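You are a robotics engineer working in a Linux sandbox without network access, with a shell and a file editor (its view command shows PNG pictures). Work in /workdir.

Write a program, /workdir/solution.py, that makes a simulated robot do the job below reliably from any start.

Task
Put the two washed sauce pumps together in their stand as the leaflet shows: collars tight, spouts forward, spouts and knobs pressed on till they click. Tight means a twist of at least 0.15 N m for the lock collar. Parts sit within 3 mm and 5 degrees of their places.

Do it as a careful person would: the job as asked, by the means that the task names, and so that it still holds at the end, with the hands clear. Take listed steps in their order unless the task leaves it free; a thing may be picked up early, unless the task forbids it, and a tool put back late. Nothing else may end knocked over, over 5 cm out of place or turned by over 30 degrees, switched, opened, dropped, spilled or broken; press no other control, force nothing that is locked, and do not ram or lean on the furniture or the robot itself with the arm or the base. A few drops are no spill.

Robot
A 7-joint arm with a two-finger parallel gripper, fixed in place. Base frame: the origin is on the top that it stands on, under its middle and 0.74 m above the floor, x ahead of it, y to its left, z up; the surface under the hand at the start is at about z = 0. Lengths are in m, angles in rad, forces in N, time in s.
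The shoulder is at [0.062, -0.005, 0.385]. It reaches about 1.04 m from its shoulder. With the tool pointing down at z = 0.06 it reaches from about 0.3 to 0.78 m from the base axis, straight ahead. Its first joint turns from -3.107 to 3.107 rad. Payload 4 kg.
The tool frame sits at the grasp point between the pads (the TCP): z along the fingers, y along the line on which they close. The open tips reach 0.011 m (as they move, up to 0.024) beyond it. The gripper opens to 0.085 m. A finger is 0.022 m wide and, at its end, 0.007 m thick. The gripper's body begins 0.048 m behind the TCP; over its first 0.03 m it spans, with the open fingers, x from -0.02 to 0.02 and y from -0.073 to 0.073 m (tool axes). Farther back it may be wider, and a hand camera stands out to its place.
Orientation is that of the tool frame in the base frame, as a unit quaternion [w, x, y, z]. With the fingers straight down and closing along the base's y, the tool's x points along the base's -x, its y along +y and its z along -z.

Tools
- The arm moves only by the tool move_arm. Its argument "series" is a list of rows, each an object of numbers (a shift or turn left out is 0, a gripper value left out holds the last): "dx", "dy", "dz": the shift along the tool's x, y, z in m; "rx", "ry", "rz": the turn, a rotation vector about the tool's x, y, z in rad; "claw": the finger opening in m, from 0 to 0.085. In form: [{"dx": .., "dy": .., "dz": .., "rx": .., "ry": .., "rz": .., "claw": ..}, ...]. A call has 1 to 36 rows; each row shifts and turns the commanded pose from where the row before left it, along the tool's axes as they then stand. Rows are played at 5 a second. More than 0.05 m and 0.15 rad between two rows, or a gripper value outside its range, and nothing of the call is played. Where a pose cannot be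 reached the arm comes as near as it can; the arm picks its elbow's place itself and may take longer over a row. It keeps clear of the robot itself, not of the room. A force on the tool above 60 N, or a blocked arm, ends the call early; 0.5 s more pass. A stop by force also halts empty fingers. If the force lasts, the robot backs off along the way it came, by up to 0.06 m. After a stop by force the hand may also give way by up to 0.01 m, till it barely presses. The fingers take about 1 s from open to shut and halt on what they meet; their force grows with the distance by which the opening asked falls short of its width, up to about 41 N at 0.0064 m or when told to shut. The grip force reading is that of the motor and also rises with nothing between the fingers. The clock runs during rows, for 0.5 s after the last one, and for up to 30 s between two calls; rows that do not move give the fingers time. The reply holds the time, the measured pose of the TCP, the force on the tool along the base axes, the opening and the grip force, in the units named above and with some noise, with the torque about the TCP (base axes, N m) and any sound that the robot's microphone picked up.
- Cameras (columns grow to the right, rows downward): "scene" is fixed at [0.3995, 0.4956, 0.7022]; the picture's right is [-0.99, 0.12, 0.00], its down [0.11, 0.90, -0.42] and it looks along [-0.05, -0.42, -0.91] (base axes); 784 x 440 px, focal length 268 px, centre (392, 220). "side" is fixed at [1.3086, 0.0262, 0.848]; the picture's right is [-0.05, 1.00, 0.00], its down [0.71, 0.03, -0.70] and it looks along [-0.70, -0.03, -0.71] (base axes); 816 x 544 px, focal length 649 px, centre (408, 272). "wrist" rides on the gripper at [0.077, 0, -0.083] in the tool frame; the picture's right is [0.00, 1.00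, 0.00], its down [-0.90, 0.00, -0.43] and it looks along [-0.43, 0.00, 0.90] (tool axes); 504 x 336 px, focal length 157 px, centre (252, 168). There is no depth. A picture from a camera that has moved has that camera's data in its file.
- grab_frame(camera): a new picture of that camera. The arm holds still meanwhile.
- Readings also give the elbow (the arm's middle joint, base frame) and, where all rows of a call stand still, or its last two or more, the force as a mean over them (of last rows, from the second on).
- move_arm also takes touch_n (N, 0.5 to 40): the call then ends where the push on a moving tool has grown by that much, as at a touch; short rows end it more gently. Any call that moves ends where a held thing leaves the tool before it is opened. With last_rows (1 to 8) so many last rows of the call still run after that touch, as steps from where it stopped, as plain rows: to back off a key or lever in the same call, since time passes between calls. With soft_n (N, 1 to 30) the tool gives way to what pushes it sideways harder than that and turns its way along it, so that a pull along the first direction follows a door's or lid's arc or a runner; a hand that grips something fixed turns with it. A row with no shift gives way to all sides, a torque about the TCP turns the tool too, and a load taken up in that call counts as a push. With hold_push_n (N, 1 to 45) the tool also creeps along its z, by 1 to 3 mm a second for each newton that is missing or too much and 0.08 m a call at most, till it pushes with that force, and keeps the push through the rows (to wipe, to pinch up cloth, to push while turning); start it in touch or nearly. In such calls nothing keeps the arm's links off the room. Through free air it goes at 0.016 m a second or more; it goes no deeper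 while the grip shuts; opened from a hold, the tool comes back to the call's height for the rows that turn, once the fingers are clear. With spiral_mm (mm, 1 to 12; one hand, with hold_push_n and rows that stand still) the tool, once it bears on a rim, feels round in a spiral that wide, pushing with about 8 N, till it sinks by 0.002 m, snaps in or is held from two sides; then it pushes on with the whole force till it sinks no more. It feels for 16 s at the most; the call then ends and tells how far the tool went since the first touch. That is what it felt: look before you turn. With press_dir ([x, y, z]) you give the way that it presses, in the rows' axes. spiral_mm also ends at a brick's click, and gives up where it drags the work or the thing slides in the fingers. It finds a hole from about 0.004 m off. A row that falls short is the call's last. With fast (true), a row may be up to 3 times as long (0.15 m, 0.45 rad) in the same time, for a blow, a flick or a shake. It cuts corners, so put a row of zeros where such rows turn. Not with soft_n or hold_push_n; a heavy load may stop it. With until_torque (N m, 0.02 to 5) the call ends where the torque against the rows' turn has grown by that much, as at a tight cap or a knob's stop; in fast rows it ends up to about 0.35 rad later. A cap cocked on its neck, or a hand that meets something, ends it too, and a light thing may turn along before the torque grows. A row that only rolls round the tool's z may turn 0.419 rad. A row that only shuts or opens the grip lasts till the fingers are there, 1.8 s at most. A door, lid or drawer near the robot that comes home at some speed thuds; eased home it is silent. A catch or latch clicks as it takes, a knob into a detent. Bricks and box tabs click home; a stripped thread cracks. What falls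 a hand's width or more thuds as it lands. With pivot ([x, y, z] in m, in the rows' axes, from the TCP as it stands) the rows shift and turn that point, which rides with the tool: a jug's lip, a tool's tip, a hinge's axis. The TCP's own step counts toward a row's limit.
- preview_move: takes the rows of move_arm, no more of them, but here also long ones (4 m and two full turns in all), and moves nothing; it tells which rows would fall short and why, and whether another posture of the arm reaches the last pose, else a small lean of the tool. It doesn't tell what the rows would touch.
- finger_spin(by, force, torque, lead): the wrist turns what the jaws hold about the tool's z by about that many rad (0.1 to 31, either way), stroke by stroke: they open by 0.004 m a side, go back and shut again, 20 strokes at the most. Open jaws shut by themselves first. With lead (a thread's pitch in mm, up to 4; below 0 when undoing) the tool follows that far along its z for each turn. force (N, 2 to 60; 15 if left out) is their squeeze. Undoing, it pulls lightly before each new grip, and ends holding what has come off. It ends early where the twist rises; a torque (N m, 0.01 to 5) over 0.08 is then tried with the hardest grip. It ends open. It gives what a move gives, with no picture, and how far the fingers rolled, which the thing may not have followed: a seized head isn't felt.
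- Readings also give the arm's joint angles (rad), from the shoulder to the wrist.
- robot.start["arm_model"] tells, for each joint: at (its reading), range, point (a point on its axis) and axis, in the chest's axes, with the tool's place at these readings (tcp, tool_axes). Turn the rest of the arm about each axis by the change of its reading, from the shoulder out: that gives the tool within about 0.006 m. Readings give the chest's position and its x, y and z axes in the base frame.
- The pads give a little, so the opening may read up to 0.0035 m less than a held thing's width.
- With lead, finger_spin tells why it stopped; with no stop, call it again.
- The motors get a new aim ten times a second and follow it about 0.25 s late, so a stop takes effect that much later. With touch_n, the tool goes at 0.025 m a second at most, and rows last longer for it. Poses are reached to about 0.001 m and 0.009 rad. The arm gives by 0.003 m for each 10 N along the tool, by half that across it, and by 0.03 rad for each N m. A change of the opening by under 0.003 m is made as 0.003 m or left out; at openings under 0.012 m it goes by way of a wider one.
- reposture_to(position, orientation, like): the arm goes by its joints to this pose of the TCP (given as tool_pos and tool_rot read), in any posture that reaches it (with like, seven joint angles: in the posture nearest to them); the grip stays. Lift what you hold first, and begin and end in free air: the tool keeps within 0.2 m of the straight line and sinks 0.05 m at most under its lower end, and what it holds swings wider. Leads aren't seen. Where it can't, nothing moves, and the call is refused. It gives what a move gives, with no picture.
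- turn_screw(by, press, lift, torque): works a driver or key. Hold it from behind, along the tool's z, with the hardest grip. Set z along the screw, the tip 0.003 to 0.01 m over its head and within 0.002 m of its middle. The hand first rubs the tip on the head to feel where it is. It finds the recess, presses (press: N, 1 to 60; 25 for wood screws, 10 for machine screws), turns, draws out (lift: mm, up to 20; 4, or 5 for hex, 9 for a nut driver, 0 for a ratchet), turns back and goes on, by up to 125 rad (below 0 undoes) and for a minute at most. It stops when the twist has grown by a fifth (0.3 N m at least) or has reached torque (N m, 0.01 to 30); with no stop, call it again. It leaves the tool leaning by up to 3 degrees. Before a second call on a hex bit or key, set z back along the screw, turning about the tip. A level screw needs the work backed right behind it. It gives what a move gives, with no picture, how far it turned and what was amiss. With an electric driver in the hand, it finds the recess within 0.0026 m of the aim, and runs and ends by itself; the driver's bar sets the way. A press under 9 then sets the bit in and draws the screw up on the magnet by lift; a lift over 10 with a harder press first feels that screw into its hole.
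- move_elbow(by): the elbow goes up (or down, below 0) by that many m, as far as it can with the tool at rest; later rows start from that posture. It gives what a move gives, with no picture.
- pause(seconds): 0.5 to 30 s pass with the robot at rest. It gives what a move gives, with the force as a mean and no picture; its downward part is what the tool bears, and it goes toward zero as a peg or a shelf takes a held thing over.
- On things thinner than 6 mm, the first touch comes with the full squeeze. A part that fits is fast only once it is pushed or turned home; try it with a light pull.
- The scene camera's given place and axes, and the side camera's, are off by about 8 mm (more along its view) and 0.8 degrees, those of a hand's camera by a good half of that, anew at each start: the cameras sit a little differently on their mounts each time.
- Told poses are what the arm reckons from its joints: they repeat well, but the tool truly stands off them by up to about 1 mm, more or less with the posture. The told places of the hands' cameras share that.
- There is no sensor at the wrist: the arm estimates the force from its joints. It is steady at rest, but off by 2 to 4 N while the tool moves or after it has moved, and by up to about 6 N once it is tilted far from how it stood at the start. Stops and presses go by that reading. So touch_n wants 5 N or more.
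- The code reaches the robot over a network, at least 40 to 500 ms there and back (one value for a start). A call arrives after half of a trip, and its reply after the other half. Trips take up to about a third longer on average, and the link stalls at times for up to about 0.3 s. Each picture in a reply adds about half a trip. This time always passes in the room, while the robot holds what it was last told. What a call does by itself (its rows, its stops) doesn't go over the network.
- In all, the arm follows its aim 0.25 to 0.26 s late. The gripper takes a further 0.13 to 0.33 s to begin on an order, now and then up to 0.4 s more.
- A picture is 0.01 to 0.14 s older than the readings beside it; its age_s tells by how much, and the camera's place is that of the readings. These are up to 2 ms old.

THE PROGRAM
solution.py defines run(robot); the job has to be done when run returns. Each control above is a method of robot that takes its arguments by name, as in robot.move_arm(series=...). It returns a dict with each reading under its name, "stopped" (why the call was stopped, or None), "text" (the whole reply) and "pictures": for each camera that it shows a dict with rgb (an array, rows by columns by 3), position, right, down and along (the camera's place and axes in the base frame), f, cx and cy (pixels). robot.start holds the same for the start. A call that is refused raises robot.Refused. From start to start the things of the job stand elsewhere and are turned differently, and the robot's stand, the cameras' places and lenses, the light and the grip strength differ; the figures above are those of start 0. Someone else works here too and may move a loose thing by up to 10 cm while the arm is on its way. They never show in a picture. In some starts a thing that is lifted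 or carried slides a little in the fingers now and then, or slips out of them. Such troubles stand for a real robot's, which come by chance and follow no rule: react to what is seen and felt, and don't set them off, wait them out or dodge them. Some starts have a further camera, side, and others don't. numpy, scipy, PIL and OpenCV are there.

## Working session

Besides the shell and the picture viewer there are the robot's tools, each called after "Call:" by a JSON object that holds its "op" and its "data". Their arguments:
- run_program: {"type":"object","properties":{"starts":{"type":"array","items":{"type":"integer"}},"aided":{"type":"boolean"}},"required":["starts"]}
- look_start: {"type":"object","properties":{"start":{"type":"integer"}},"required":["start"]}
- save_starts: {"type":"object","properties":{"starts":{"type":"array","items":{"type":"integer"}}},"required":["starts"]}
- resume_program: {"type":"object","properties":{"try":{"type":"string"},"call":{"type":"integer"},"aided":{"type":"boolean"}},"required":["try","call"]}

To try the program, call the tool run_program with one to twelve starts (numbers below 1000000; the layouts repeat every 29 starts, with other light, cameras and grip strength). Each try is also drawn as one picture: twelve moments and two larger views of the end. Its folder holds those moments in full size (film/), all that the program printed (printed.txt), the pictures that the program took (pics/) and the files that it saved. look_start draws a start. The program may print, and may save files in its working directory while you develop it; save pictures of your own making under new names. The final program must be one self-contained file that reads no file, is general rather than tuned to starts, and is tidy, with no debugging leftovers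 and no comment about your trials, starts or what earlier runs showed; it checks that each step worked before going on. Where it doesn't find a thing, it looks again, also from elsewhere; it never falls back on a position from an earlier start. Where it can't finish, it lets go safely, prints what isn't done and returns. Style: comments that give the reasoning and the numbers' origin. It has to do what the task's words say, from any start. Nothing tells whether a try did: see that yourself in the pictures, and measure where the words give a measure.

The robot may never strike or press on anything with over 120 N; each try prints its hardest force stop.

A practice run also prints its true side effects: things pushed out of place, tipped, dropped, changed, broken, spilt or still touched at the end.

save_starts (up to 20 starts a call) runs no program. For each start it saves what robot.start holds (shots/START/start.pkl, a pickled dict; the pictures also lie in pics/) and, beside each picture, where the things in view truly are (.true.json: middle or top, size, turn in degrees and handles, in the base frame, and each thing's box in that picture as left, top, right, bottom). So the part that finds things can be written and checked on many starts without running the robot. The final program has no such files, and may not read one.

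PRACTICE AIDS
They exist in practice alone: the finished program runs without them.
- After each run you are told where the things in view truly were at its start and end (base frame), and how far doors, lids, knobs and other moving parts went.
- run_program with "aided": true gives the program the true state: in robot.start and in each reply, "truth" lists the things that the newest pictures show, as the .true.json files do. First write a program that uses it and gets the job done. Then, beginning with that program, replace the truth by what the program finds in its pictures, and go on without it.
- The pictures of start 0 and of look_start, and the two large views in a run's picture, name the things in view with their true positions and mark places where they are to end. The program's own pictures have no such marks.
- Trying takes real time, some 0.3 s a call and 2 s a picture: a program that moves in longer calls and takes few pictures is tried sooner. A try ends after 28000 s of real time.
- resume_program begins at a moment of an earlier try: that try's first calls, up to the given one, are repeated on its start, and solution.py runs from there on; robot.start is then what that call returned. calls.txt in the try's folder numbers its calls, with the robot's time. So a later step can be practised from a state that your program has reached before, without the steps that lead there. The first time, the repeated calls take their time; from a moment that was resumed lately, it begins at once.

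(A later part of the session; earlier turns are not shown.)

```bash
cd /workdir && wc -l src/*.py && cat src/a_base.py src/e_arm.py src/f_room.py
```

```text
   100 src/a_base.py
   168 src/b_shape.py
   299 src/c_models.py
   312 src/d_vision.py
   207 src/e_arm.py
   205 src/f_room.py
   344 src/g_find.py
   103 src/h_survey.py
   322 src/i_grasp.py
   299 src/j_handle.py
   387 src/k_job.py
  2746 total
import contextlib
import copy
import dataclasses
import functools
import heapq
import itertools

import numpy as np
import cv2
from scipy.optimize import linprog
from scipy.spatial import cKDTree
from scipy.spatial.transform import Rotation

MM = 0.001
DEG = np.pi / 180
EX, EY, EZ = np.eye(3)


# ---------------------------------------------------------------------------
# Rigid motions. A pose is a 4 x 4 matrix, in metres.
# ---------------------------------------------------------------------------

def norm(v):
    return np.linalg.norm(v, axis=-1)


def unit(v):
    v = np.asarray(v, float)
    return v / np.maximum(norm(v), 1e-12)[..., None]


def rot(v):
    return cv2.Rodrigues(np.asarray(v, float))[0]


def rotvec(R):
    return Rotation.from_matrix(R).as_rotvec()


def pose(p=(0, 0, 0), R=None):
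    T = np.eye(4)
    T[:3, 3] = p
    if R is not None:
        T[:3, :3] = R
    return T


def turn(axis, angle):
    return pose(R=rot(np.asarray(axis) * angle))


def flat(x, y, z=0.0, yaw=0.0):
    """An upright pose."""
    return pose((x, y, z), rot(EZ * yaw))


def up(h):
    return pose((0, 0, h))


def inv(T):
    return pose(-T[:3, :3].T @ T[:3, 3], T[:3, :3].T)


def apply(T, P):
    return np.asarray(P) @ T[:3, :3].T + T[:3, 3]


def yaw_of(T):
    return np.arctan2(T[1, 0] - T[0, 1], T[0, 0] + T[1, 1])


def tilt_of(T):
    return np.arccos(np.clip(T[2, 2], -1, 1))


def wrap(a):
    return (a + np.pi) % (2 * np.pi) - np.pi


def between(a, b):
    """The shortest rotation that takes the direction a to b."""
    axis = np.cross(a, b)
    return rot(unit(axis) * np.arctan2(norm(axis), np.dot(a, b)))


def gap(A, B):
    """Distance and angle between two poses."""
    return norm(A[:3, 3] - B[:3, 3]), norm(rotvec(A[:3, :3].T @ B[:3, :3]))


def blend(A, B, s):
    step = rotvec(A[:3, :3].T @ B[:3, :3]) * s
    return pose(A[:3, 3] + s * (B[:3, 3] - A[:3, 3]), A[:3, :3] @ rot(step))


def across(axis):
    """Two unit vectors square to an axis and to each other."""
    u = unit(np.cross(axis, EX if abs(axis[0]) < 0.9 else EY))
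    return u, np.cross(axis, u)


# ---------------------------------------------------------------------------
# The arm: what it reaches, and its moves.
# ---------------------------------------------------------------------------

class Trouble(Exception):
    """A step went wrong; looking again and starting the step anew may mend it."""


class Slipped(Trouble):
    """The part has left the hand."""


class Missing(Trouble):
    """A part was not found anywhere on the bench."""


# From the arm's model: the shoulder, and the lengths to elbow, wrist and TCP.
SHOULDER = np.array([0.06, 0, 0.385])
UPPER_ARM, FOREARM, HAND_LENGTH = 0.4208, 0.3143, 0.3095
# The elbow's range puts the wrist 0.244 to 0.735 m from the shoulder; some is kept to spare.
NEAREST, FARTHEST = 0.252, 0.725
DOWN = np.diag([-1.0, 1, -1])


def to_chart(T):
    """A tool pose as the arm feels it: the wrist's radius and bearing, the TCP's height, and
    the tool's roll and lean against that bearing. The last joint's stop lies at roll 0, so a
    straight line between two such points never runs into it."""
    wrist = T[:3, 3] - HAND_LENGTH * T[:3, 2] - SHOULDER
    bearing = np.arctan2(wrist[1], wrist[0])
    R = rot(-bearing * EZ) @ T[:3, :3]
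    lean = between(-EZ, R[:, 2])
    roll = yaw_of(lean.T @ R @ DOWN) % (2 * np.pi)
    return np.array([norm(wrist[:2]), bearing, T[2, 3], roll, *cv2.Rodrigues(lean)[0][:2, 0]])


def from_chart(point):
    """The inverse; a wrist out of reach is drawn in to the nearest radius that it has."""
    radius, bearing, height, roll = point[:4]
    R = rot(bearing * EZ) @ rot([*point[4:], 0]) @ rot(roll * EZ) @ DOWN
    rise = height - HAND_LENGTH * R[2, 2] - SHOULDER[2]
    limits = np.array([NEAREST - 4 * MM, FARTHEST + 4 * MM])
    radius = np.clip(radius, *np.sqrt(np.maximum(limits ** 2 - rise ** 2, 0)))
    p = SHOULDER + radius * np.array([np.cos(bearing), np.sin(bearing), 0]) + HAND_LENGTH * R[:, 2]
    return pose((p[0], p[1], height), R)


def strain(T):
    """How awkward tool poses are with the elbow up: 0 for easy, infinite if out of reach."""
    axis = T[..., :3, 2]
    wrist = T[..., :3, 3] - HAND_LENGTH * axis - SHOULDER
    far, out = norm(wrist), unit(wrist * (1, 1, 0))
    cosine = (UPPER_ARM ** 2 + far ** 2 - FOREARM ** 2) / (2 * UPPER_ARM * far)
    lift = (np.arcsin(wrist[..., 2] / far) + np.arccos(np.clip(cosine, -1, 1)))[..., None]
    forearm = unit(wrist - UPPER_ARM * (np.cos(lift) * out + np.sin(lift) * EZ))
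    side = np.cross(EZ, out)
    Q = np.stack([np.cross(side, forearm), side, forearm], -2) @ T[..., :3, :3]
    bend = np.arccos(np.clip(Q[..., 2, 2], -1, 1))
    # Joints 5 and 7 share the twist. With the wrist nearly straight, joint 5 need not turn.
    twist = -np.arctan2(Q[..., 1, 0] - Q[..., 0, 1], Q[..., 0, 0] + Q[..., 1, 1])
    fifth = np.arctan2(-Q[..., 1, 2], np.abs(Q[..., 0, 2]) + 0.1) * np.sign(Q[..., 0, 2])
    seventh = np.maximum(np.abs(wrap(twist - np.pi) - fifth), np.abs(wrap(twist - np.pi)))

    def ramp(value, easy, limit):
        share = np.maximum((value - easy) / (limit - easy), 0)
        return np.where(share > 1, np.inf, 2 * share ** 2)

    # Joint 6 ends at 2.04 rad and joint 7 at 3.05 rad.
    return (ramp(far, 0.67, FARTHEST) + ramp(far, 0.30, NEAREST) + ramp(bend, 1.6, 1.95)
            + ramp(seventh, 2.1, 2.8) + ramp(np.abs(fifth), 0.7, 2.2))


def shifted(T, by):
    return pose(by) @ T


def row_count(A, B, stride=0.046):
    """Rows needed between two poses: one may hold 0.05 m and 0.15 rad."""
    distance, angle = gap(A, B)
    return max(distance / stride, angle / 0.135)


def as_rows(T, poses):
    rows = []
    for goal in poses:
        step = inv(T) @ goal
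        values = map(float, (*step[:3, 3], *rotvec(step[:3, :3])))
        rows.append(dict(zip(('dx', 'dy', 'dz', 'rx', 'ry', 'rz'), values)))
        T = goal
    return rows


class Arm:
    def __init__(self, robot):
        self.robot = robot
        self.mount = np.zeros(6)
        # Whether a click was heard since a part was last taken, and whether the fingers are told shut.
        self.clicked = self.shut = False
        self.read(robot.start)
        # The places told with the pictures are some mm off those that the tool's readings give.
        # The readings are what the arm moves by, so the camera's place is worked out from them.
        self.lens = inv(self.T) @ told_pose(robot.start['pictures']['wrist'])

    def call(self, control, **arguments):
        try:
            return getattr(self.robot, control)(**arguments)
        except self.robot.Refused as refusal:
            raise Trouble(f'{control} was refused ({refusal})') from refusal

    def move(self, rows, **options):
        self.read(self.call('move_arm', series=rows, **options))

    def read(self, reply):
        turned = Rotation.from_quat(np.roll(reply['tool_rot'], -1)).as_matrix()
        self.T = pose(reply['tool_pos'], turned)
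        self.width = min(max(reply['gripper_width'], 0), 0.085)
        self.reply, self.stop = reply, reply['stopped'] or ''
        self.clicked |= any(sound in str(reply.get('heard')) for sound in ('snap', 'click'))
        if 'left the tool' in self.stop:
            raise Slipped('the part slipped out of the fingers')

    def chart(self):
        """The present chart point; the last joint tells on which side of its stop it is."""
        point = to_chart(self.T)
        roll = self.reply['joint angles'][6] + np.pi
        point[3] += 2 * np.pi * round((roll - point[3]) / (2 * np.pi))
        return point

    def play(self, poses, claw=None, **options):
        """Go through poses that lie a row apart. A touch that was asked for ends it quietly."""
        for first in range(0, len(poses), 36):
            rows = as_rows(self.T, poses[first:first + 36])
            if claw is not None:
                rows[0]['claw'] = float(claw)
            self.move(rows, **options)
            if self.stop and 'as was asked' in self.stop:
                return
            if self.stop:
                raise Trouble(f'the arm was stopped ({self.stop})')
            if any('out of reach' in key for key in self.reply):
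                raise Trouble('a pose was out of reach')

    def follow(self, path, claw=None, stride=0.046, **options):
        """Go along a path from the present pose, easing in and out."""
        path = [self.T] + list(path)
        marks = np.cumsum([0] + [row_count(a, b, stride) + 1e-6 for a, b in zip(path, path[1:])])
        speeds = np.r_[0.5, np.ones(int(np.ceil(max(marks[-1] - 1.2, 0)))), 0.5, 0.2]
        places = np.interp(np.cumsum(speeds) / speeds.sum() * marks[-1], marks, range(len(path)))
        places = [(min(int(p), len(path) - 2), p) for p in places]
        self.play([blend(path[k], path[k + 1], p - k) for k, p in places], claw, **options)

    def settle(self, T):
        """A move ends about 1 mm off; small moves that follow take most of that out."""
        for _ in range(3):
            distance, angle = gap(self.T, T)
            if distance < 0.35 * MM and angle < 0.3 * DEG:
                return
            self.follow([T]) if row_count(self.T, T) > 0.2 else self.play([T])

    def feel(self, T, force=8):
        """Creep towards a pose; whether something stopped the tool on the way."""
        count = int(np.ceil(row_count(self.T, T, 4 * MM)))
        self.play([blend(self.T, T, (k + 1) / count) for k in range(count)], touch_n=force)
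        return bool(self.stop)

    def jaws(self, opening):
        self.shut = opening == 0
        self.move([{'claw': float(opening)}])

    def press(self, forces):
        """Push straight down, harder each time, until something clicks; then ease off."""
        idle = self.reply['force'][2]
        down = [float(v) for v in self.T[:3, :3].T @ -EZ]
        for force in forces:
            if self.clicked:
                break
            if force <= 45:
                self.move([{'dz': 0.0}] * 9, hold_push_n=force, press_dir=down)
            else:
                # Beyond what the robot holds by itself: the arm gives by 0.3 mm or more a newton.
                lacking = force - (self.reply['force'][2] - idle)
                self.play([shifted(self.T, -EZ * np.clip(lacking, 0, 12) * 0.3 * MM)] * 4)
        for _ in range(4):
            load = self.reply['force'][2] - idle
            if load > 7:
                self.play([shifted(self.T, EZ * load * 0.25 * MM)])

    def spin(self, **arguments):
        """Turn what is in the fingers, stroke by stroke; whether it came to the twist asked for."""
        self.read(self.call('finger_spin', **arguments))
        return 'rose to the torque' in self.stop

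    def can_follow(self, path):
        """Ask the robot whether it would keep to a path; it knows its own elbow best."""
        pick = np.unique(np.linspace(0, len(path) - 1, 30).round().astype(int))
        with contextlib.suppress(Trouble):
            rows = as_rows(self.T, [path[k] for k in pick])
            return 'would fall short' not in self.call('preview_move', series=rows)
        return False

    def snap(self):
        """A picture from the hand, once that has come to rest."""
        self.read(self.call('pause', seconds=0.5))
        picture = self.call('grab_frame', camera='wrist')['pictures']['wrist']
        return View(picture, self.T @ self.lens, self.mount, self.T, self.width)


# ---------------------------------------------------------------------------
# The room: what stands where, free ways through it, and places to look from.
# ---------------------------------------------------------------------------

# Room to spare on the way: the arm cuts corners by about a centimetre at full speed.
TRAVEL_ROOM = 18 * MM


class Obstacles:
    """Points on everything that the hand has to keep clear of, over a level floor."""

    def __init__(self, things, floor=0.0):
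        self.points = np.vstack([apply(t.T, t.kind.points) for t in things])
        self.things, self.floor = things, floor

    def tree(self):
        return cKDTree(self.points)

    def around(self, point, radius):
        """The same, but quicker to ask, for a hand that stays near a point."""
        near = copy.copy(self)
        near.points = self.points[norm(self.points - point) < radius]
        return near

    def room(self, shape, corners, T, enough):
        """How far a shape at a pose is from them; more than enough is not worked out."""
        world = apply(T, corners)
        low, high = world.min(0) - enough, world.max(0) + enough
        P = self.points
        for k in (2, 0, 1):
            P = P[(P[:, k] > low[k]) & (P[:, k] < high[k])]
        least = min(world[:, 2].min() - self.floor, enough)
        if low[2] < MAT_TOP:
            least = min(least, (world[:, 2] - ground_under(world, self.things)).min())
        return min(least, shape.distance(apply(inv(T), P)).min()) if len(P) else least

    def hand_room(self, T, width, load=None, enough=TRAVEL_ROOM):
        """The same for the hand, and for a load in it: a kind and its pose in the tool frame."""
        shape = hand(round(width / MM))
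        least = self.room(shape, shape.corners, T, enough)
        if load:
            least = min(least, self.room(load[0], load[0].points, T @ load[1], enough))
        return least


def at_height(point, height):
    return np.r_[point[:2], height, point[3:]]


def chart_points(a, b):
    """From one chart point to another, both included, about half a row apart."""
    change = np.abs(b - a)
    length = norm(change[:3] * (1, max(a[0], b[0]) + 0.2, 1)) + HAND_LENGTH * norm(change[4:])
    return np.linspace(a, b, int(max(length / 0.025, (change[1] + change[3]) / 0.12)) + 2)


def chart_line(*corners):
    """Poses along straight lines between chart points, the first left out."""
    return [from_chart(p) for a, b in zip(corners, corners[1:]) for p in chart_points(a, b)[1:]]


def route(start, goal, obstacles, width, load=None):
    """A free way from a chart point to a pose, or None. A part is carried low over the bench and
    raised only where it has to be, since one that falls from high up can bounce off the bench."""
    end = to_chart(goal)

    def free(poses, needed=TRAVEL_ROOM - 2 * MM):
        return all(obstacles.hand_room(T, width, load) >= needed for T in poses)

    def way_out(point):
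        """A spot at or beside a point from which the hand can go straight up; under the leaning
        leaflet it can't. Next to the point itself the way can't have more room than that has."""
        needed = min(obstacles.hand_room(from_chart(point), width, load) - 2 * MM, 4 * MM)
        for reach, angle in [(0, 0), *itertools.product((0.03, 0.06, 0.1), np.arange(8) * np.pi / 4)]:
            spot = point + np.r_[reach * np.cos(angle), reach * np.sin(angle) / point[0], np.zeros(4)]
            if free(chart_line(point, spot, at_height(spot, max(spot[2], 0.33))), needed):
                return spot
        return None

    direct = chart_line(start, end)
    if (load is None or end[2] < start[2]) and free(direct):
        return direct[:-1] + [goal]
    first, last = way_out(start), way_out(end)
    if first is None or last is None:
        return None
    points = chart_points(first, at_height(last, first[2]))
    for k in range(1, len(points)):
        while not free([from_chart(points[k])]):
            points[k:, 2] += 0.015
            if points[k, 2] > 0.56:
                return None
    # Each climb is a steep ramp that ends a step early, so that a cut corner does no harm.
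    points[:, 2] = np.r_[points[1:, 2], max(points[-1, 2], last[2])]
    for k in range(len(points) - 2, -1, -1):
        points[k, 2] = max(points[k, 2], points[k + 1, 2] - 0.04)
    # The ramps may lead under something that overhangs; then the way goes over at its full height.
    for over in (points, [at_height(first, points[-1, 2]), points[-1]], [at_height(p, 0.42) for p in (first, last)]):
        if free(chart_line(*over)[:-1], 10 * MM):
            return chart_line(start, first, *over, last, end)[:-1] + [goal]
    return None


def travel_cost(start, T):
    """Roughly the seconds that it takes from a chart point to a pose."""
    change = np.abs(to_chart(T) - start)
    return max(norm(change[:3] * (1, 0.5, 1)) / 0.23, (change[3] + norm(change[4:])) / 0.67)


def tool_turns():
    """Tool orientations to choose from: upright, or leaning by 20 or 40 degrees."""
    leans = [np.eye(3)] + [rot(lean * DEG * np.array([np.cos(a), np.sin(a), 0]))
                           for lean in (20, 40) for a in np.arange(8) * np.pi / 4]
    return np.array([lean @ rot(a * EZ) @ DOWN for lean in leans for a in np.arange(12) * np.pi / 6])


TOOL_TURNS = tool_turns()
# The camera's place in the tool frame, and a line of sight from it that the fingers leave
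# free: 17 degrees off the tool's axis, a little above the middle of the picture.
LENS, SIGHT = np.array([0.077, 0, -0.083]), np.array([-0.29, 0, 0.957])


class Room:
    """What the robot knows of the things round it, and its moves among them."""

    def __init__(self, robot):
        self.arm = Arm(robot)
        # What the survey finds: the things, and the y of the ketchup bay in the stand's frame.
        self.things, self.ketchup = [], None
        # The part in the hand, its pose there, the hold on it, and the tool's pose when it was taken.
        self.held = self.in_hand = self.hold = self.origin = None
        # Where a part of each kind was last known to be, and a height that the hand keeps above.
        self.lost, self.floor = {}, 0.0

    def of(self, kind):
        return [t for t in self.things if t.kind is kind]

    def loose(self, kind):
        return [t for t in self.of(kind) if not t.mounted]

    def lose(self, thing):
        self.things.remove(thing)
        self.lost[thing.kind] = thing.middle

    def others(self, *left_out):
        return [t for t in self.things if t is not self.held and t not in left_out]

    def obstacles(self, *left_out):
        return Obstacles(self.others(*left_out), self.floor)

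    def load(self):
        return self.held and (self.held.kind, self.in_hand)

    def snap(self):
        view = self.arm.snap()
        if self.held:
            self.held.T = view.tool @ self.in_hand
            view.held = Thing(self.held.kind, self.held.T)
        return view

    def way_to(self, T, opening=None):
        width = max(self.arm.width, opening or 0)
        return route(self.arm.chart(), T, self.obstacles(), width, self.load())

    def travel(self, T, opening=None):
        way = self.way_to(T, opening)
        if way is None:
            raise Trouble('no free way was found')
        self.arm.follow(way, opening)

    def look_at(self, point, distance=0.2, wish=EZ, unlike=(), target=None, side=np.zeros(3)):
        """Take a picture of a point from about that far and from about the wished direction,
        from another one than these earlier pictures, with the camera on that side of the hand."""
        toward = np.tile(-TOOL_TURNS @ SIGHT, (3, 1))
        extra = np.repeat([0, 0.06, 0.13], len(TOOL_TURNS))
        eyes = point + toward * (distance + extra)[:, None]
        poses = np.tile(np.eye(4), (len(eyes), 1, 1))
        poses[:, :3, :3] = np.tile(TOOL_TURNS, (3, 1, 1))
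        poses[:, :3, 3] = eyes - poses[:, :3, :3] @ LENS
        cost = strain(poses) + 25 * extra + 12 * (1 - toward @ unit(wish)) + 3 * (1 + poses[:, 2, 2])
        cost -= 6 * poses[:, :3, 0] @ side
        for view in unlike:
            apart = np.arccos(np.clip(toward @ unit(view.T[:3, 3] - point), -1, 1))
            cost += 4 * np.maximum(1 - apart / (30 * DEG), 0)
        start, obstacles = self.arm.chart(), self.obstacles()
        order = [k for k in np.argsort(cost) if np.isfinite(cost[k])]
        order.sort(key=lambda k: cost[k] + 0.35 * travel_cost(start, poses[k]))
        blocks = [(t.kind, inv(t.T)) for t in self.others(target)]
        tries = 0
        for k in order:
            ahead = point + 0.02 * toward[k]
            if (obstacles.hand_room(poses[k], self.arm.width, self.load()) < TRAVEL_ROOM
                    or any(kind.hides(apply(back, [ahead]), apply(back, eyes[k]))[0]
                           for kind, back in blocks)):
                continue
            way = self.way_to(poses[k])
            if way and self.arm.can_follow(way):
                self.arm.follow(way)
                return self.snap()
            tries += 1
            if tries > 10:
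                break
        raise Trouble('no place to look from was found')
```

```bash
cd /workdir && cat src/i_grasp.py
```

```text
# ---------------------------------------------------------------------------
# Choosing a grip that suits both where a part lies and where it is to go.
# ---------------------------------------------------------------------------

SPINS = np.arange(24) * 15 * DEG
# The hand comes in and backs off along its axis by this much, and lifts a part by that much:
# enough to draw a cover out of its holder, which is 33 mm deep.
BACK_OFF, LIFT = 55 * MM, 45 * MM
# A part waits this far above its host while the camera looks past it.
HOVER = 35 * MM


@dataclasses.dataclass(eq=False)
class Place:
    """Where a part is to be set down: a pose in the frame of its host."""

    host: Thing
    offset: np.ndarray
    entry: float = 0.0    # from how far above that pose the two can touch
    play: float = 0.0     # the room to each side on the way in; 0 on open ground
    slack: float = 0.0    # how far above that pose the part may be let go
    beyond: float = 4 * MM  # how far the hand aims past it; that is enough to make a touch of 7 N
    guide: Thing = None   # a rod that the part has to be threaded on first
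    firm: bool = False    # whether only the kind's first hold will do
    onward: float = 0.0   # if the part only waits here: the cost of the rest of the way
    goals: tuple = ()     # and the places that it may go on to

    @property
    def T(self):
        return self.host.T @ self.offset

    @property
    def shallow(self):
        return 5 * MM < self.entry < 10 * MM

    def after(self, motion, **changes):
        return dataclasses.replace(self, offset=self.offset @ motion, **changes)


def likenesses(kind):
    """The turns of a part, in its own frame, that change nothing."""
    return [turn(EZ, angle) for angle in SPINS[::24 // (kind.turns or 24)]]


def alike(kind, T):
    """All poses that a part may be taken to have: a ball has no axis, and a ring no top."""
    poses = [T @ like for like in likenesses(kind)]
    if kind is BALL:
        poses += [turned(kind, P, rot(lean * DEG * P[:3, 1])) for P in poses for lean in (-40, -20, 20, 40)]
    if kind is RING and tilt_of(T) > 60 * DEG:
        poses += [turned(kind, P, rot(np.pi * P[:3, 0])) for P in poses]
    return np.array(poses)


def backed(T, by):
    return T @ up(-by)


class Grips:
    """All ways to hold a kind: tool poses in its frame, their holds, and what speaks against each.
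    For a cramped spot they are tried in finer steps, and out to the very edge of the pads."""

    def __init__(self, kind, cramped):
        self.kind, self.fitting, rows = kind, {}, []
        pitches = np.arange(0, 360, 5) * DEG if cramped else SPINS
        for hold in kind.holds:
            a, b, width, closing, cost = hold
            axis, length, tip = unit(b - a), norm(b - a), tip_reach(width)
            if closing is None:
                sides = [rot(axis * spin) @ EY for spin in (SPINS if kind.turns else SPINS[:1])]
            else:
                sides = [closing, -closing]
            # What is thin and lies low has to be pinched by a corner of the pads: the steps are finer.
            thin = 5 * MM < width < 25 * MM and kind is not PLUNGER
            asides = (0, -4, 4, -6, 6, -8, 8) if thin else (0, -7, 7)
            depths = np.arange(-3, 13, 1.5) if thin else (-6, -3, 0, 3, 5, 7, 10, 14)
            # Rubber still holds a round thing a millimetre short of its widest place.
            brink = 3.5 * MM * (cramped and thin and closing is None)
            asides += (-10, 10, -11.5, 11.5) * bool(brink)
            for pitch, aside, deep in itertools.product(pitches, asides, depths):
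                # The hold's line in the plane of the pads, which are 22 mm wide and 37 mm long.
                middle = np.array([aside * MM, 0, tip - deep * MM])
                line = middle + np.outer(np.linspace(-0.5, 0.5, 21) * length, rot(-pitch * EY) @ -EZ)
                line = line[(np.abs(line[:, 0]) < 11 * MM + brink) & (line[:, 2] < tip + brink)
                            & (line[:, 2] > tip - 37 * MM)]
                contact = length * len(line) / 21
                if contact < min(5 * MM, 0.99 * length):
                    continue
                margin = min(11 * MM - abs(line[:, 0].mean()), tip - line[:, 2].mean())
                if margin + brink < 2.4 * MM:
                    continue
                against = (cost + 2.5 * max(1 - contact / min(length, 14 * MM), 0)
                           + 2.5 * max(1 - margin / (6 * MM), 0) + 0.03 * abs(aside))
                for y in sides:
                    R = np.array([np.cross(y, -axis), y, -axis]).T @ rot(pitch * EY)
                    rows.append((pose((a + b) / 2 - R @ middle, R), hold, against))
        self.T, self.cost = np.array([row[0] for row in rows]), np.array([row[2] for row in rows])
        self.holds = [row[1] for row in rows]
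        self.width = np.array([hold[2] for hold in self.holds])
        self.firm = np.array([hold is kind.holds[0] for hold in self.holds])

    def room(self, k, gap, back=0.0):
        """How far the part is from the hand, opened by gap on each side and backed off."""
        if (k, gap, back) not in self.fitting:
            P = apply(inv(backed(self.T[k], back)), self.kind.points)
            self.fitting[k, gap, back] = hand(round((self.width[k] + 2 * gap) / MM)).distance(P).min()
        return self.fitting[k, gap, back]


grips_of = functools.lru_cache(maxsize=None)(Grips)


# Balls that lie within the hand (x, y, z, radius): a quick way to rule out most poses.
HAND_CORE = np.array([(0, 0, -139, 47), (0, 0, -258, 58), (0, 0, -67, 23), (0, 46, -67, 23), (0, -46, -67, 23),
                      (85, 0, -95, 16), (60, 29, -150, 20), (60, -29, -150, 20), (-45, 0, -95, 15)]) * MM


def awkwardness(tools, width, rise, obstacles):
    """What speaks against tool poses that have to be reached from that much higher up."""
    lean = 1 + tools[..., 2, 2]
    # The fingers' lowest corner has to stay above the table; at 80 degrees of lean the hand does not.
    low = (tools[..., 2, 3] + tools[..., 2, 2] * tip_reach(width) - np.abs(tools[..., 2, 0]) * 11 * MM
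           - np.abs(tools[..., 2, 1]) * (width / 2 + 10 * MM))
    low -= ground_under(tools[..., :3, 3] + tools[..., :3, 2] * tip_reach(width)[:, None], obstacles.things)
    cost = np.where((low < MM) | (lean > 0.85), np.inf, 6 * lean)
    there = tools[np.isfinite(cost)]
    raised, back = there.copy(), there.copy()
    raised[:, 2, 3] += rise
    back[:, :3, 3] -= BACK_OFF * there[:, :3, 2]
    cost[np.isfinite(cost)] += np.max([strain(T) for T in (there, raised, back)], 0)
    for *centre, radius in HAND_CORE:
        P = tools[np.isfinite(cost)][:, :3] @ (*centre, 1)
        hit = (P[:, 2] < radius) | np.isfinite(obstacles.tree.query(P, distance_upper_bound=radius)[0])
        cost[np.isfinite(cost)] += np.where(hit, np.inf, 0)
    return cost


def place_costs(grips, place, obstacles, usable=True):
    """What speaks against each grip at a place."""
    usable = usable & (grips.firm | (not place.firm))
    cost = np.full(len(grips.T), np.inf)
    cost[usable] = place.onward + awkwardness(shifted(place.T, EZ * place.slack) @ grips.T[usable],
                                              grips.width[usable], place.entry + HOVER, obstacles)
    return cost


def free_gap(grips, k, tool, obstacles, gaps, rise=0.0):
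    """The widest of these gaps beside a part with which the hand is free at a pose and on its
    way to or from there; None if there is none."""
    width = grips.width[k]

    def free(T, opening, needed):
        return obstacles.hand_room(T, opening, enough=needed + MM) >= needed

    if not all(free(shifted(tool, EZ * h), width, 1.2 * MM) for h in np.arange(0, rise + MM, 15 * MM)):
        return None
    for gap in gaps:
        gap = min(gap, (0.085 - width) / 2)
        if free(tool, width + gap, 1.2 * MM) and all(
                free(backed(tool, back), width + 2 * gap, (1.2 + 50 * back) * MM)
                and grips.room(k, gap, back) > min(gap - MM, 2 * MM) for back in np.arange(4) * BACK_OFF / 3):
            return gap
    return None


PICK_GAPS, RELEASE_GAPS = (11 * MM, 7 * MM, 4 * MM), (6 * MM, 3 * MM)


@dataclasses.dataclass
class Plan:
    """One grip that takes a part from where it lies to a place."""

    cost: float
    hold: tuple
    part: np.ndarray    # the pose that the part is taken to have
    tool: np.ndarray    # the tool's pose on it
    opening: float      # of the fingers, as they come in
    release: float      # and as they leave
    wish: Place         # the place as it was asked for
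    place: Place        # the same, turned as suits the grip


def plans(room, thing, wishes, lift=LIFT, start=None, along=None):
    """Ways to lift a thing and bring it to any of these places in one grip, the easiest first.
    start is a pose to reckon from instead of its present one, along a thing that goes with it."""
    kind, grips, obstacles = thing.kind, grips_of(thing.kind, thing.cramped), room.obstacles(thing, along)
    parts = alike(kind, thing.T if start is None else start)
    places = [wish.after(like) for wish in wishes for like in likenesses(kind)]
    if not places:
        return
    # All else being equal, the hand should have to turn but little from where it is.
    pick_cost = np.array([awkwardness(tools, grips.width, lift, obstacles)
                          + 0.1 * (3 - np.sum(tools[:, :3, :3] * room.arm.T[:3, :3], (1, 2)))
                          for tools in (part @ grips.T for part in parts)])
    place_cost = np.array([place_costs(grips, place, obstacles, np.isfinite(pick_cost.min(0))) for place in places])
    for place, cost in zip(places, place_cost):
        # The camera should see the host, with no tall neighbour in between.
        if place.play:
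            mouth = apply(place.T, EZ * (place.entry + 2 * MM))
            eyes = (place.T @ grips.T[np.isfinite(cost)])[:, :3] @ (*LENS, 1) + EZ * (place.entry + HOVER)
            for other in room.others(thing, place.host, place.guide):
                if other.mounted and norm(other.middle - mouth) < 0.15:
                    back = inv(other.T)
                    cost[np.isfinite(cost)] += 1.5 * other.kind.hides(apply(back, eyes), apply(back, mouth), 0)
    pick_order, place_order = pick_cost.argsort(0), place_cost.argsort(0)
    near_pick = obstacles.around(parts[0, :3, 3], 0.52)

    @functools.lru_cache(maxsize=None)
    def pick_gap(k, i):
        return free_gap(grips, k, parts[i] @ grips.T[k], near_pick, PICK_GAPS, lift)

    @functools.lru_cache(maxsize=None)
    def release_gap(k, j):
        tool = shifted(places[j].T, EZ * places[j].slack) @ grips.T[k]
        return free_gap(grips, k, tool, obstacles, RELEASE_GAPS, places[j].entry + HOVER)

    def enter(k, a, b):
        if a < len(parts) and b < len(places):
            cost = grips.cost[k] + pick_cost[pick_order[a, k], k] + place_cost[place_order[b, k], k]
            if np.isfinite(cost):
                heapq.heappush(queue, (cost, k, a, b, False))

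    # The costly checks are made only for the most promising grip at a time.
    queue = []
    for k in range(len(grips.T)):
        enter(k, 0, 0)
    for _ in range(12000):
        if not queue:
            return
        cost, k, a, b, checked = heapq.heappop(queue)
        i, j = pick_order[a, k], place_order[b, k]
        if checked:
            openings = grips.width[k] + 2 * np.array([pick_gap(k, i), release_gap(k, j)])
            pick, over = (T @ grips.T[k] for T in (parts[i], shifted(places[j].T, EZ * (places[j].entry + HOVER))))
            if not lift or route(to_chart(shifted(pick, EZ * lift)), over, obstacles, grips.width[k],
                                 (kind, inv(grips.T[k]))):
                yield Plan(cost, grips.holds[k], parts[i], pick, *openings,
                           wishes[j * len(wishes) // len(places)], places[j])
            enter(k, a + 1, b)
        elif grips.room(k, 0.6 * MM) < 0:
            continue
        elif pick_gap(k, i) is None:
            enter(k, a + 1, b)
        elif release_gap(k, j) is None:
            enter(k, a, b + 1)
        else:
            narrow = max(PICK_GAPS[0] - pick_gap(k, i), 0) + max(RELEASE_GAPS[0] - release_gap(k, j), 0)
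            heapq.heappush(queue, (cost + 0.2 * narrow / MM, k, a, b, True))


# Setting a part down and taking it anew costs as much as a rather awkward grip.
REGRIP = 5


def leading_to(room, thing, rests, goals):
    """Those of the rests from which one grip seems to take a thing to any of the goals, each
    with the cost of that."""
    kind, grips, obstacles = thing.kind, grips_of(thing.kind, thing.cramped), room.obstacles(thing)
    ahead = np.min([place_costs(grips, goal.after(like), obstacles) + grips.cost
                    for goal in goals for like in likenesses(kind)], 0, initial=np.inf)
    usable = np.isfinite(ahead)
    for rest in rests if usable.any() else ():
        tools = alike(kind, rest.T)[:, None] @ grips.T[usable]
        cost = awkwardness(tools, grips.width[usable], LIFT, obstacles) + ahead[usable]
        if np.isfinite(cost).any():
            yield dataclasses.replace(rest, onward=rest.onward + REGRIP + cost.min(), goals=goals)


def sure_plans(room, thing, places):
    """A few plans for each of the places, but for a rest only if the way on is really free."""
    places = list(places)
    for _ in range(14):
        some = list(itertools.islice(plans(room, thing, places), 3))
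        if not some:
            return
        wish = some[0].wish
        places.remove(wish)
        if not wish.goals or next(plans(room, thing, wish.goals, start=wish.T), None):
            yield from (plan for plan in some if plan.wish is wish)


def open_places(room, thing, down):
    """Where a thing may be set down for a new grip: the roomiest spot on each mat, and a roomy
    one on the bare table that is in easy reach."""
    kind, others, stand = thing.kind, room.others(thing), room.of(STAND)[0]
    rest = resting(kind, np.array(down, float))
    wide = norm(apply(rest, kind.points)[:, :2]).max()
    headings = SPINS[:1] if kind.turns == 0 and abs(down[2]) > 0.99 else SPINS[::2]
    points = np.vstack([apply(t.T, t.kind.points) for t in others])
    places = []
    for host in [t for t in others if t.kind in MAT_PLACES] + [stand]:
        # In steps of 20 mm; on the table they end well short of its front edge and of other jobs.
        xs, ys, z = (range(-9, 9), range(-22, 24), 0.0) if host is stand else (range(-4, 6), range(-3, 4), MAT_TOP)
        spots = np.array([(0.02 * x, 0.02 * y, z) for x in xs for y in ys])
        world = apply(host.T, spots)[:, :2]
        clear = cKDTree(points[points[:, 2] > z + 2 * MM, :2]).query(world)[0] - wide
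        best = np.argmax(np.minimum(clear, 0.05) - 0.15 * np.abs(norm(world) - 0.48) if host is stand else clear)
        places += [Place(host, flat(*spots[best], heading) @ rest, slack=2 * MM * (kind.radius < 30 * MM),
                         onward=float(host is stand)) for heading in headings if clear[best] > 8 * MM]
    return places


def peg_places(room):
    """A spout can't stand; it waits on one of the mat's pegs, which are 13 mm high."""
    mat = room.of(PARTS_MAT)[0]
    return [Place(mat, flat(x * MM, y * MM, MAT_TOP, heading), 13 * MM, 0.9 * MM, 2.5 * MM)
            for x, y in SPOUT_PEGS for heading in SPINS]


def vacant(room, thing, places):
    """Those of the places where the thing would be clear of all but its host."""
    return [place for place in places
            if all(overlap(Thing(thing.kind, place.T), other) < -3 * MM
                   for other in room.others(thing, place.host) if not (other.kind is VALVE and other.mounted))]


def all_rests(room, thing):
    """Everywhere that a thing can wait, in any way that it can lie."""
    rests = [rest for down in thing.kind.rests + thing.kind.falls for rest in open_places(room, thing, down)]
    return rests + (vacant(room, thing, peg_places(room)) if thing.kind is SPOUT else [])
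```

```bash
cd /workdir && cat src/j_handle.py
```

```text
# ---------------------------------------------------------------------------
# Finding a part again, taking it and setting it down.
# ---------------------------------------------------------------------------

def look_twice(room, point, distance, target=None):
    """Two near pictures from different directions, which tell heights too."""
    views = [room.look_at(point, distance, target=target)]
    with contextlib.suppress(Trouble):
        views.append(room.look_at(point, distance, unlike=views, target=target))
    return views


def find_near(room, kind, point, views, reach, left_out=None, hints=()):
    """A thing of that kind within reach of a point, on the table or on a pump's plate, or None."""
    frame = room.of(STAND)[0].T
    centre = apply(inv(frame), point)[:2]
    sweep = Sweep(views, frame, centre - reach, centre + reach, 2 * MM)
    hints = [left_out.T] if left_out else hints
    grounds = [MAT_TOP / 2]
    if kind.radius < 60 * MM and any(t.mounted and norm(t.middle - point) < 0.2 for t in room.of(COVER)):
        grounds.insert(0 if point[2] > 0.1 and left_out else 1, PLATE_TOP)
    # Unless one may have fallen, the usual ways to rest are tried first.
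    for fallen, ground in itertools.product((False, True)[kind in room.lost:], grounds):
        for thing in find_parts(sweep, room.others(left_out), {kind: 1}, fallen, ground, hints):
            return thing
    return None


def inspect(room, thing):
    """Measure a loose thing from near by. Someone may have moved it, or one of its neighbours,
    by up to 0.1 m; it is then found again or given up as lost."""
    for _ in range(3):
        point = thing.middle
        views = look_twice(room, point, 0.15 + 0.9 * thing.kind.radius, thing)
        seen = find_near(room, thing.kind, point, views, 0.025, thing)
        seen = seen or find_near(room, thing.kind, point, views, 0.14, thing)
        if seen is None:
            room.lose(thing)
            raise Trouble(f'the {thing.kind.name} is no longer where it was')
        thing.T, thing.level, thing.views = seen.T, seen.level, views
        for other in room.others(thing):
            if other.kind in KIT and not other.mounted and norm(other.middle - point) < 0.22:
                edges, share = support(other, views, room.others())
                if share > 0.7 and edges < 0.15:
                    other.T = (find_near(room, other.kind, other.middle, views, 0.14, other) or other).T
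        if norm(thing.middle - point) < 0.04:
            return


def hunt(room, kind, hints):
    """Look for a missing part: round the place where one was lost, then over the whole bench.
    hints are poses that it may have dropped into."""
    count = len(room.of(kind))
    if kind in room.lost:
        point = room.lost[kind] * (1, 1, 0)
        views = []
        for wish in (EZ, EZ + 0.7 * EY, EZ - 0.7 * EY, EZ + 0.7 * EX):
            with contextlib.suppress(Trouble):
                views.append(room.look_at(point, 0.3, room.of(STAND)[0].T[:3, :3] @ wish, views))
        thing = views and find_near(room, kind, point, views, 0.22, hints=hints)
        if thing:
            room.things.append(thing)
            return
    for distance in (0.3, 0.39):
        frame = room.of(STAND)[0].T
        search_bench(room, frame, look_over(room, frame, distance), True)
        if len(room.of(kind)) > count:
            return
    raise Missing(f'no {kind.name} was found')


def reach_for(room, choices):
    """Go to just before the first of these plans' grips that the arm can get to."""
    for plan in itertools.islice(choices, 12):
        way = room.way_to(backed(plan.tool, BACK_OFF), plan.opening)
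        if way and room.arm.can_follow(way + [plan.tool, shifted(plan.tool, EZ * LIFT)]):
            room.arm.follow(way, plan.opening)
            return plan
    return None


def close_on(room, tool, width):
    """Go the last stretch to a grip, wary of a touch, and shut the fingers on that width."""
    arm = room.arm
    # The force reading wanders by 4 N in motion, so 11 N is a sure touch.
    touched = arm.feel(tool, 11)
    if not touched:
        arm.settle(tool)
        opening = arm.width
        arm.jaws(0)
        if abs(arm.width - width) < 3.5 * MM and arm.width > MM:
            return
        arm.jaws(opening)
    arm.follow([backed(tool, BACK_OFF)], stride=0.02)
    raise Trouble('the hand met something on its way in' if touched else 'the fingers missed the part')


def take(room, thing, plan):
    """From just before the grip: check the part once more, grip it and lift it."""
    arm, others = room.arm, room.others(thing)
    view = room.snap()
    thing.T = plan.part
    fit(thing, thing.views + [view] * 2, others, spread(2, 0.1, 0.1, 3) if thing.level else spread(2, 1, 2, 3))
    edges, share = support(thing, [view], others)
    if (share > 0.4 and edges < 0.18) or gap(thing.T, plan.part)[0] > 6 * MM:
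        raise Trouble(f'the {thing.kind.name} was moved')
    close_on(room, thing.T @ inv(plan.part) @ plan.tool, plan.hold[2])
    room.held, room.hold, room.origin = thing, plan.hold, arm.T
    arm.clicked = thing.cramped = False
    room.in_hand = between_pads(inv(arm.T) @ thing.T, plan.hold)
    arm.follow([shifted(arm.T, EZ * LIFT)], stride=0.02)


def between_pads(T, hold):
    """A part's pose in the tool frame, once the pads have drawn its hold into their middle plane."""
    a, b = apply(T, hold[:2])
    middle, way = (a + b) / 2, unit(b - a)
    return pose(middle * (1, 0, 1), between(way, unit(way * (1, 0, 1)))) @ pose(-middle) @ T


def measure_in_hand(room, view):
    """The part can only have slid along the pads and turned between them."""
    kind, others, axes = room.held.kind, room.others(), view.tool[:3, :3]
    # A small part hardly shows its lean, and has no weight to speak of that would swing it.
    swing = (3 if kind.radius > 35 * MM else 0.5) * DEG
    doubt = np.array([1.2 * MM, 0.3 * MM, 0.5 * MM, 0.5 * DEG, swing, 0.5 * DEG])
    if room.hold[3] is None and kind.turns:
        # Held by a round section, it may also have turned about that.
        doubt[3:] = np.maximum(doubt[3:], 5 * DEG * np.abs(room.in_hand[:3, 2]))
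    start, grip = view.held.T, view.tool @ up(tip_reach(room.hold[2]) - 8 * MM)
    fits = []
    for slide, angle in itertools.product((0, 4 * MM, 9 * MM), (0, 9 * DEG, -9 * DEG)):
        view.held.T = shifted(grip @ turn(EY, angle) @ inv(grip) @ start, -EZ * slide)
        loose = (2.5 if slide else 1, 1, 4 if slide else 1, 1, 4 * DEG / swing if angle else 1, 1)
        fit(view.held, [view], others, doubt * loose, COARSE, axes)
        # A looser fit always looks a little better; a slide, and more so a swing, has to be plain.
        fits.append((support(view.held, [view], others)[0] - 0.05 * bool(slide) - 0.1 * bool(angle), view.held.T))
    room.in_hand = between_pads(inv(view.tool) @ max(fits, key=lambda fit: fit[0])[1], room.hold)
    view.held.T = room.held.T = view.tool @ room.in_hand


def aiming_pose(room, place):
    """The tool's pose over a place; a little aside, if the camera then sees the mouth past the part."""
    over = shifted(place.T, EZ * (place.entry + HOVER)) @ inv(room.in_hand)
    mouth = apply(place.T, [(x * MM, y * MM, place.entry) for x in (-9, 9) for y in (-9, 9)])
    obstacles, away = room.obstacles(), unit(over[:3, 0] * (-1, -1, 0))
    for aside in (0, 10, 20, 30) if place.play else ():
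        T = shifted(over, away * aside * MM)
        back = inv(T @ room.in_hand)
        if (not room.held.kind.hides(apply(back, mouth), apply(back @ T, LENS)).any()
                and np.isfinite(strain(T)) and obstacles.hand_room(T, room.arm.width, room.load()) > 8 * MM):
            return T
    return over


def take_aim(room, place):
    """From above a place, measure the part and its host in one picture, so that the errors of
    camera and arm cancel. Gives the tool's poses where the two first meet and at the end."""
    view = room.snap()
    measure_in_hand(room, view)
    goal = place.T
    if place.play:
        host = Thing(place.host.kind, place.host.T)
        fit(host, [view], room.others(place.host), spread(1.2, 0.4, 0.1, 0.7))
        goal = host.T @ place.offset
    mouth = shifted(goal, EZ * place.entry)
    if place.guide:
        rod = Thing(place.guide.kind, goal @ inv(place.T) @ place.guide.T)
        fit(rod, [view], room.others(place.guide), spread(0.5, 0.1, 0.4, 1))
        mouth[:2, 3] = apply(rod.T, EZ * rod.kind.points[:, 2].max())[:2]
    return mouth @ inv(room.in_hand), goal @ inv(room.in_hand)


# After a touch the hand gives way by up to 2 mm; the lowest rim stands 8 mm above its seat.
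SEATED = 4.2 * MM


def work_in(room, place, mouth, seat):
    """Lower the part to its seat. Where it stands on a rim, feel round for the way in: first
    along the camera's line of sight, where the aim is least sure. Gives how far it is still up."""
    arm = room.arm

    def on_line(height, aside):
        T = blend(seat, mouth, np.clip((height - seat[2, 3]) / max(place.entry, MM), 0, 1))
        T[2, 3] = height
        return shifted(T, aside)

    def sink(height, aside):
        arm.settle(on_line(height, aside))
        arm.feel(on_line(seat[2, 3] - place.beyond, aside), 7)
        return arm.T[2, 3]

    if place.shallow:
        # Touch the rim on purpose first. No error in height can then pass for being in.
        aside = unit(mouth[:3, 1] * (1, 1, 0)) * 3.5 * MM
        arm.follow([on_line(mouth[2, 3] + 7 * MM, aside)], stride=0.02)
        error = sink(mouth[2, 3] + 7 * MM, aside) - mouth[2, 3]
        if error > -4.5 * MM:
            mouth, seat = shifted(mouth, EZ * error), shifted(seat, EZ * error)
        arm.follow([on_line(mouth[2, 3] + 3 * MM, aside)])
    else:
        arm.follow([shifted(mouth, EZ * 3 * MM)], stride=0.02)
    sight = unit((arm.T[:3, :3] @ -LENS) * (1, 1, 0))
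    pattern = [rot(angle * DEG * EZ) @ sight * ring * 1.2 * place.play for ring, angle in (
        (1, 0), (1, 180), (1, 90), (1, 270), (1.5, 45), (1.5, 225), (1.5, 135), (1.5, 315), (2, 0), (2, 180))]
    centre, steps = np.zeros(3), list(pattern)
    height = sink(mouth[2, 3] + 3 * MM, centre)
    while place.play and height > seat[2, 3] + SEATED and steps:
        aside = centre + steps.pop(0)
        arm.play([shifted(arm.T, EZ * 2.5 * MM)])
        reached = sink(height + 2.5 * MM, aside)
        if reached < height - SEATED:
            centre, height, steps = aside, reached, list(pattern)
    return arm.T[2, 3] - seat[2, 3]


def let_go(room, opening):
    arm = room.arm
    thing, room.held = room.held, None
    thing.T = arm.T @ room.in_hand
    arm.jaws(opening)
    arm.follow([backed(arm.T, BACK_OFF)], stride=0.02)


def set_down(room, place, opening, forces=()):
    """Carry the held part to a place and set it down there; push it home with these forces."""
    arm, kind = room.arm, room.held.kind
    for _ in range(3):
        room.travel(aiming_pose(room, place))
        mouth, seat = take_aim(room, place)
        if gap(arm.T, mouth)[1] > 2 * DEG:
            # The part hangs askew. Set it straight, and measure again from there.
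            arm.follow([aiming_pose(room, place)])
            mouth, seat = take_aim(room, place)
        if abs(arm.width - room.hold[2]) > 4 * MM:
            raise Slipped('the fingers no longer hold the part')
        if norm((arm.T - mouth)[:2, 3]) > 6 * MM:
            arm.follow([shifted(mouth, EZ * (HOVER - 10 * MM))], stride=0.02)
        short = work_in(room, place, mouth, seat)
        # A part that is well on its rod can't fall off, and finds the rest of the way when let go.
        if short < SEATED or not place.play or (place.guide and short < place.entry - 35 * MM):
            if forces:
                arm.press(forces)
            let_go(room, opening)
            return
        arm.follow([shifted(arm.T, EZ * (place.entry + HOVER - short))], stride=0.02)
    raise Trouble(f'the {kind.name} would not go in')


def put_aside(room):
    """Free the hand safely: set the part back where it was taken."""
    arm = room.arm
    # It may be part way into a bore or onto a rod, and has to come straight up out of that.
    for _ in range(4):
        if room.obstacles().hand_room(arm.T, arm.width, room.load()) < 10 * MM and arm.T[2, 3] < 0.3:
            arm.follow([shifted(arm.T, EZ * 0.03)], stride=0.02)
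    room.travel(shifted(room.origin, EZ * LIFT))
    arm.feel(shifted(room.origin, -EZ * 2 * MM), 7)
    let_go(room, min(room.hold[2] + 12 * MM, 0.085))


def move_aside(room, thing, rests):
    """Lay a loose thing on one of these rests; whether there was a grip for that."""
    inspect(room, thing)
    plan = reach_for(room, sure_plans(room, thing, rests))
    if plan:
        take(room, thing, plan)
        set_down(room, plan.place, plan.release)
    return bool(plan)


def easiest_lift(room, thing, things):
    """What it would cost to lay a thing aside if these were the things on the bench."""
    then = copy.copy(room)
    then.things = things
    return next((plan.cost for plan in plans(then, thing, all_rests(then, thing))), np.inf)


def make_room(room, thing):
    """Move away the loose neighbour that is most in the way of the hand. Where that would not
    help, allow the grips for a cramped spot."""
    def helps(*gone):
        return np.isfinite(easiest_lift(room, thing, room.others(*gone)))

    near = [t for t in room.others(thing) if t.kind in KIT and not t.mounted and distance_between(t, thing) < 0.12]
    if near and helps(*near):
        for other in sorted(near, key=lambda t: (not helps(t), distance_between(t, thing) - t.middle[2] / 2)):
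            rests = []
            for rest in all_rests(room, other):
                apart = distance_between(Thing(other.kind, rest.T), thing)
                if apart > distance_between(other, thing) + 0.02:
                    rests.append(dataclasses.replace(rest, onward=60 * max(0.12 - apart, 0)))
            if move_aside(room, other, rests):
                return
    if thing.cramped:
        raise Trouble(f'no grip on the {thing.kind.name} was found')
    thing.cramped = True
```

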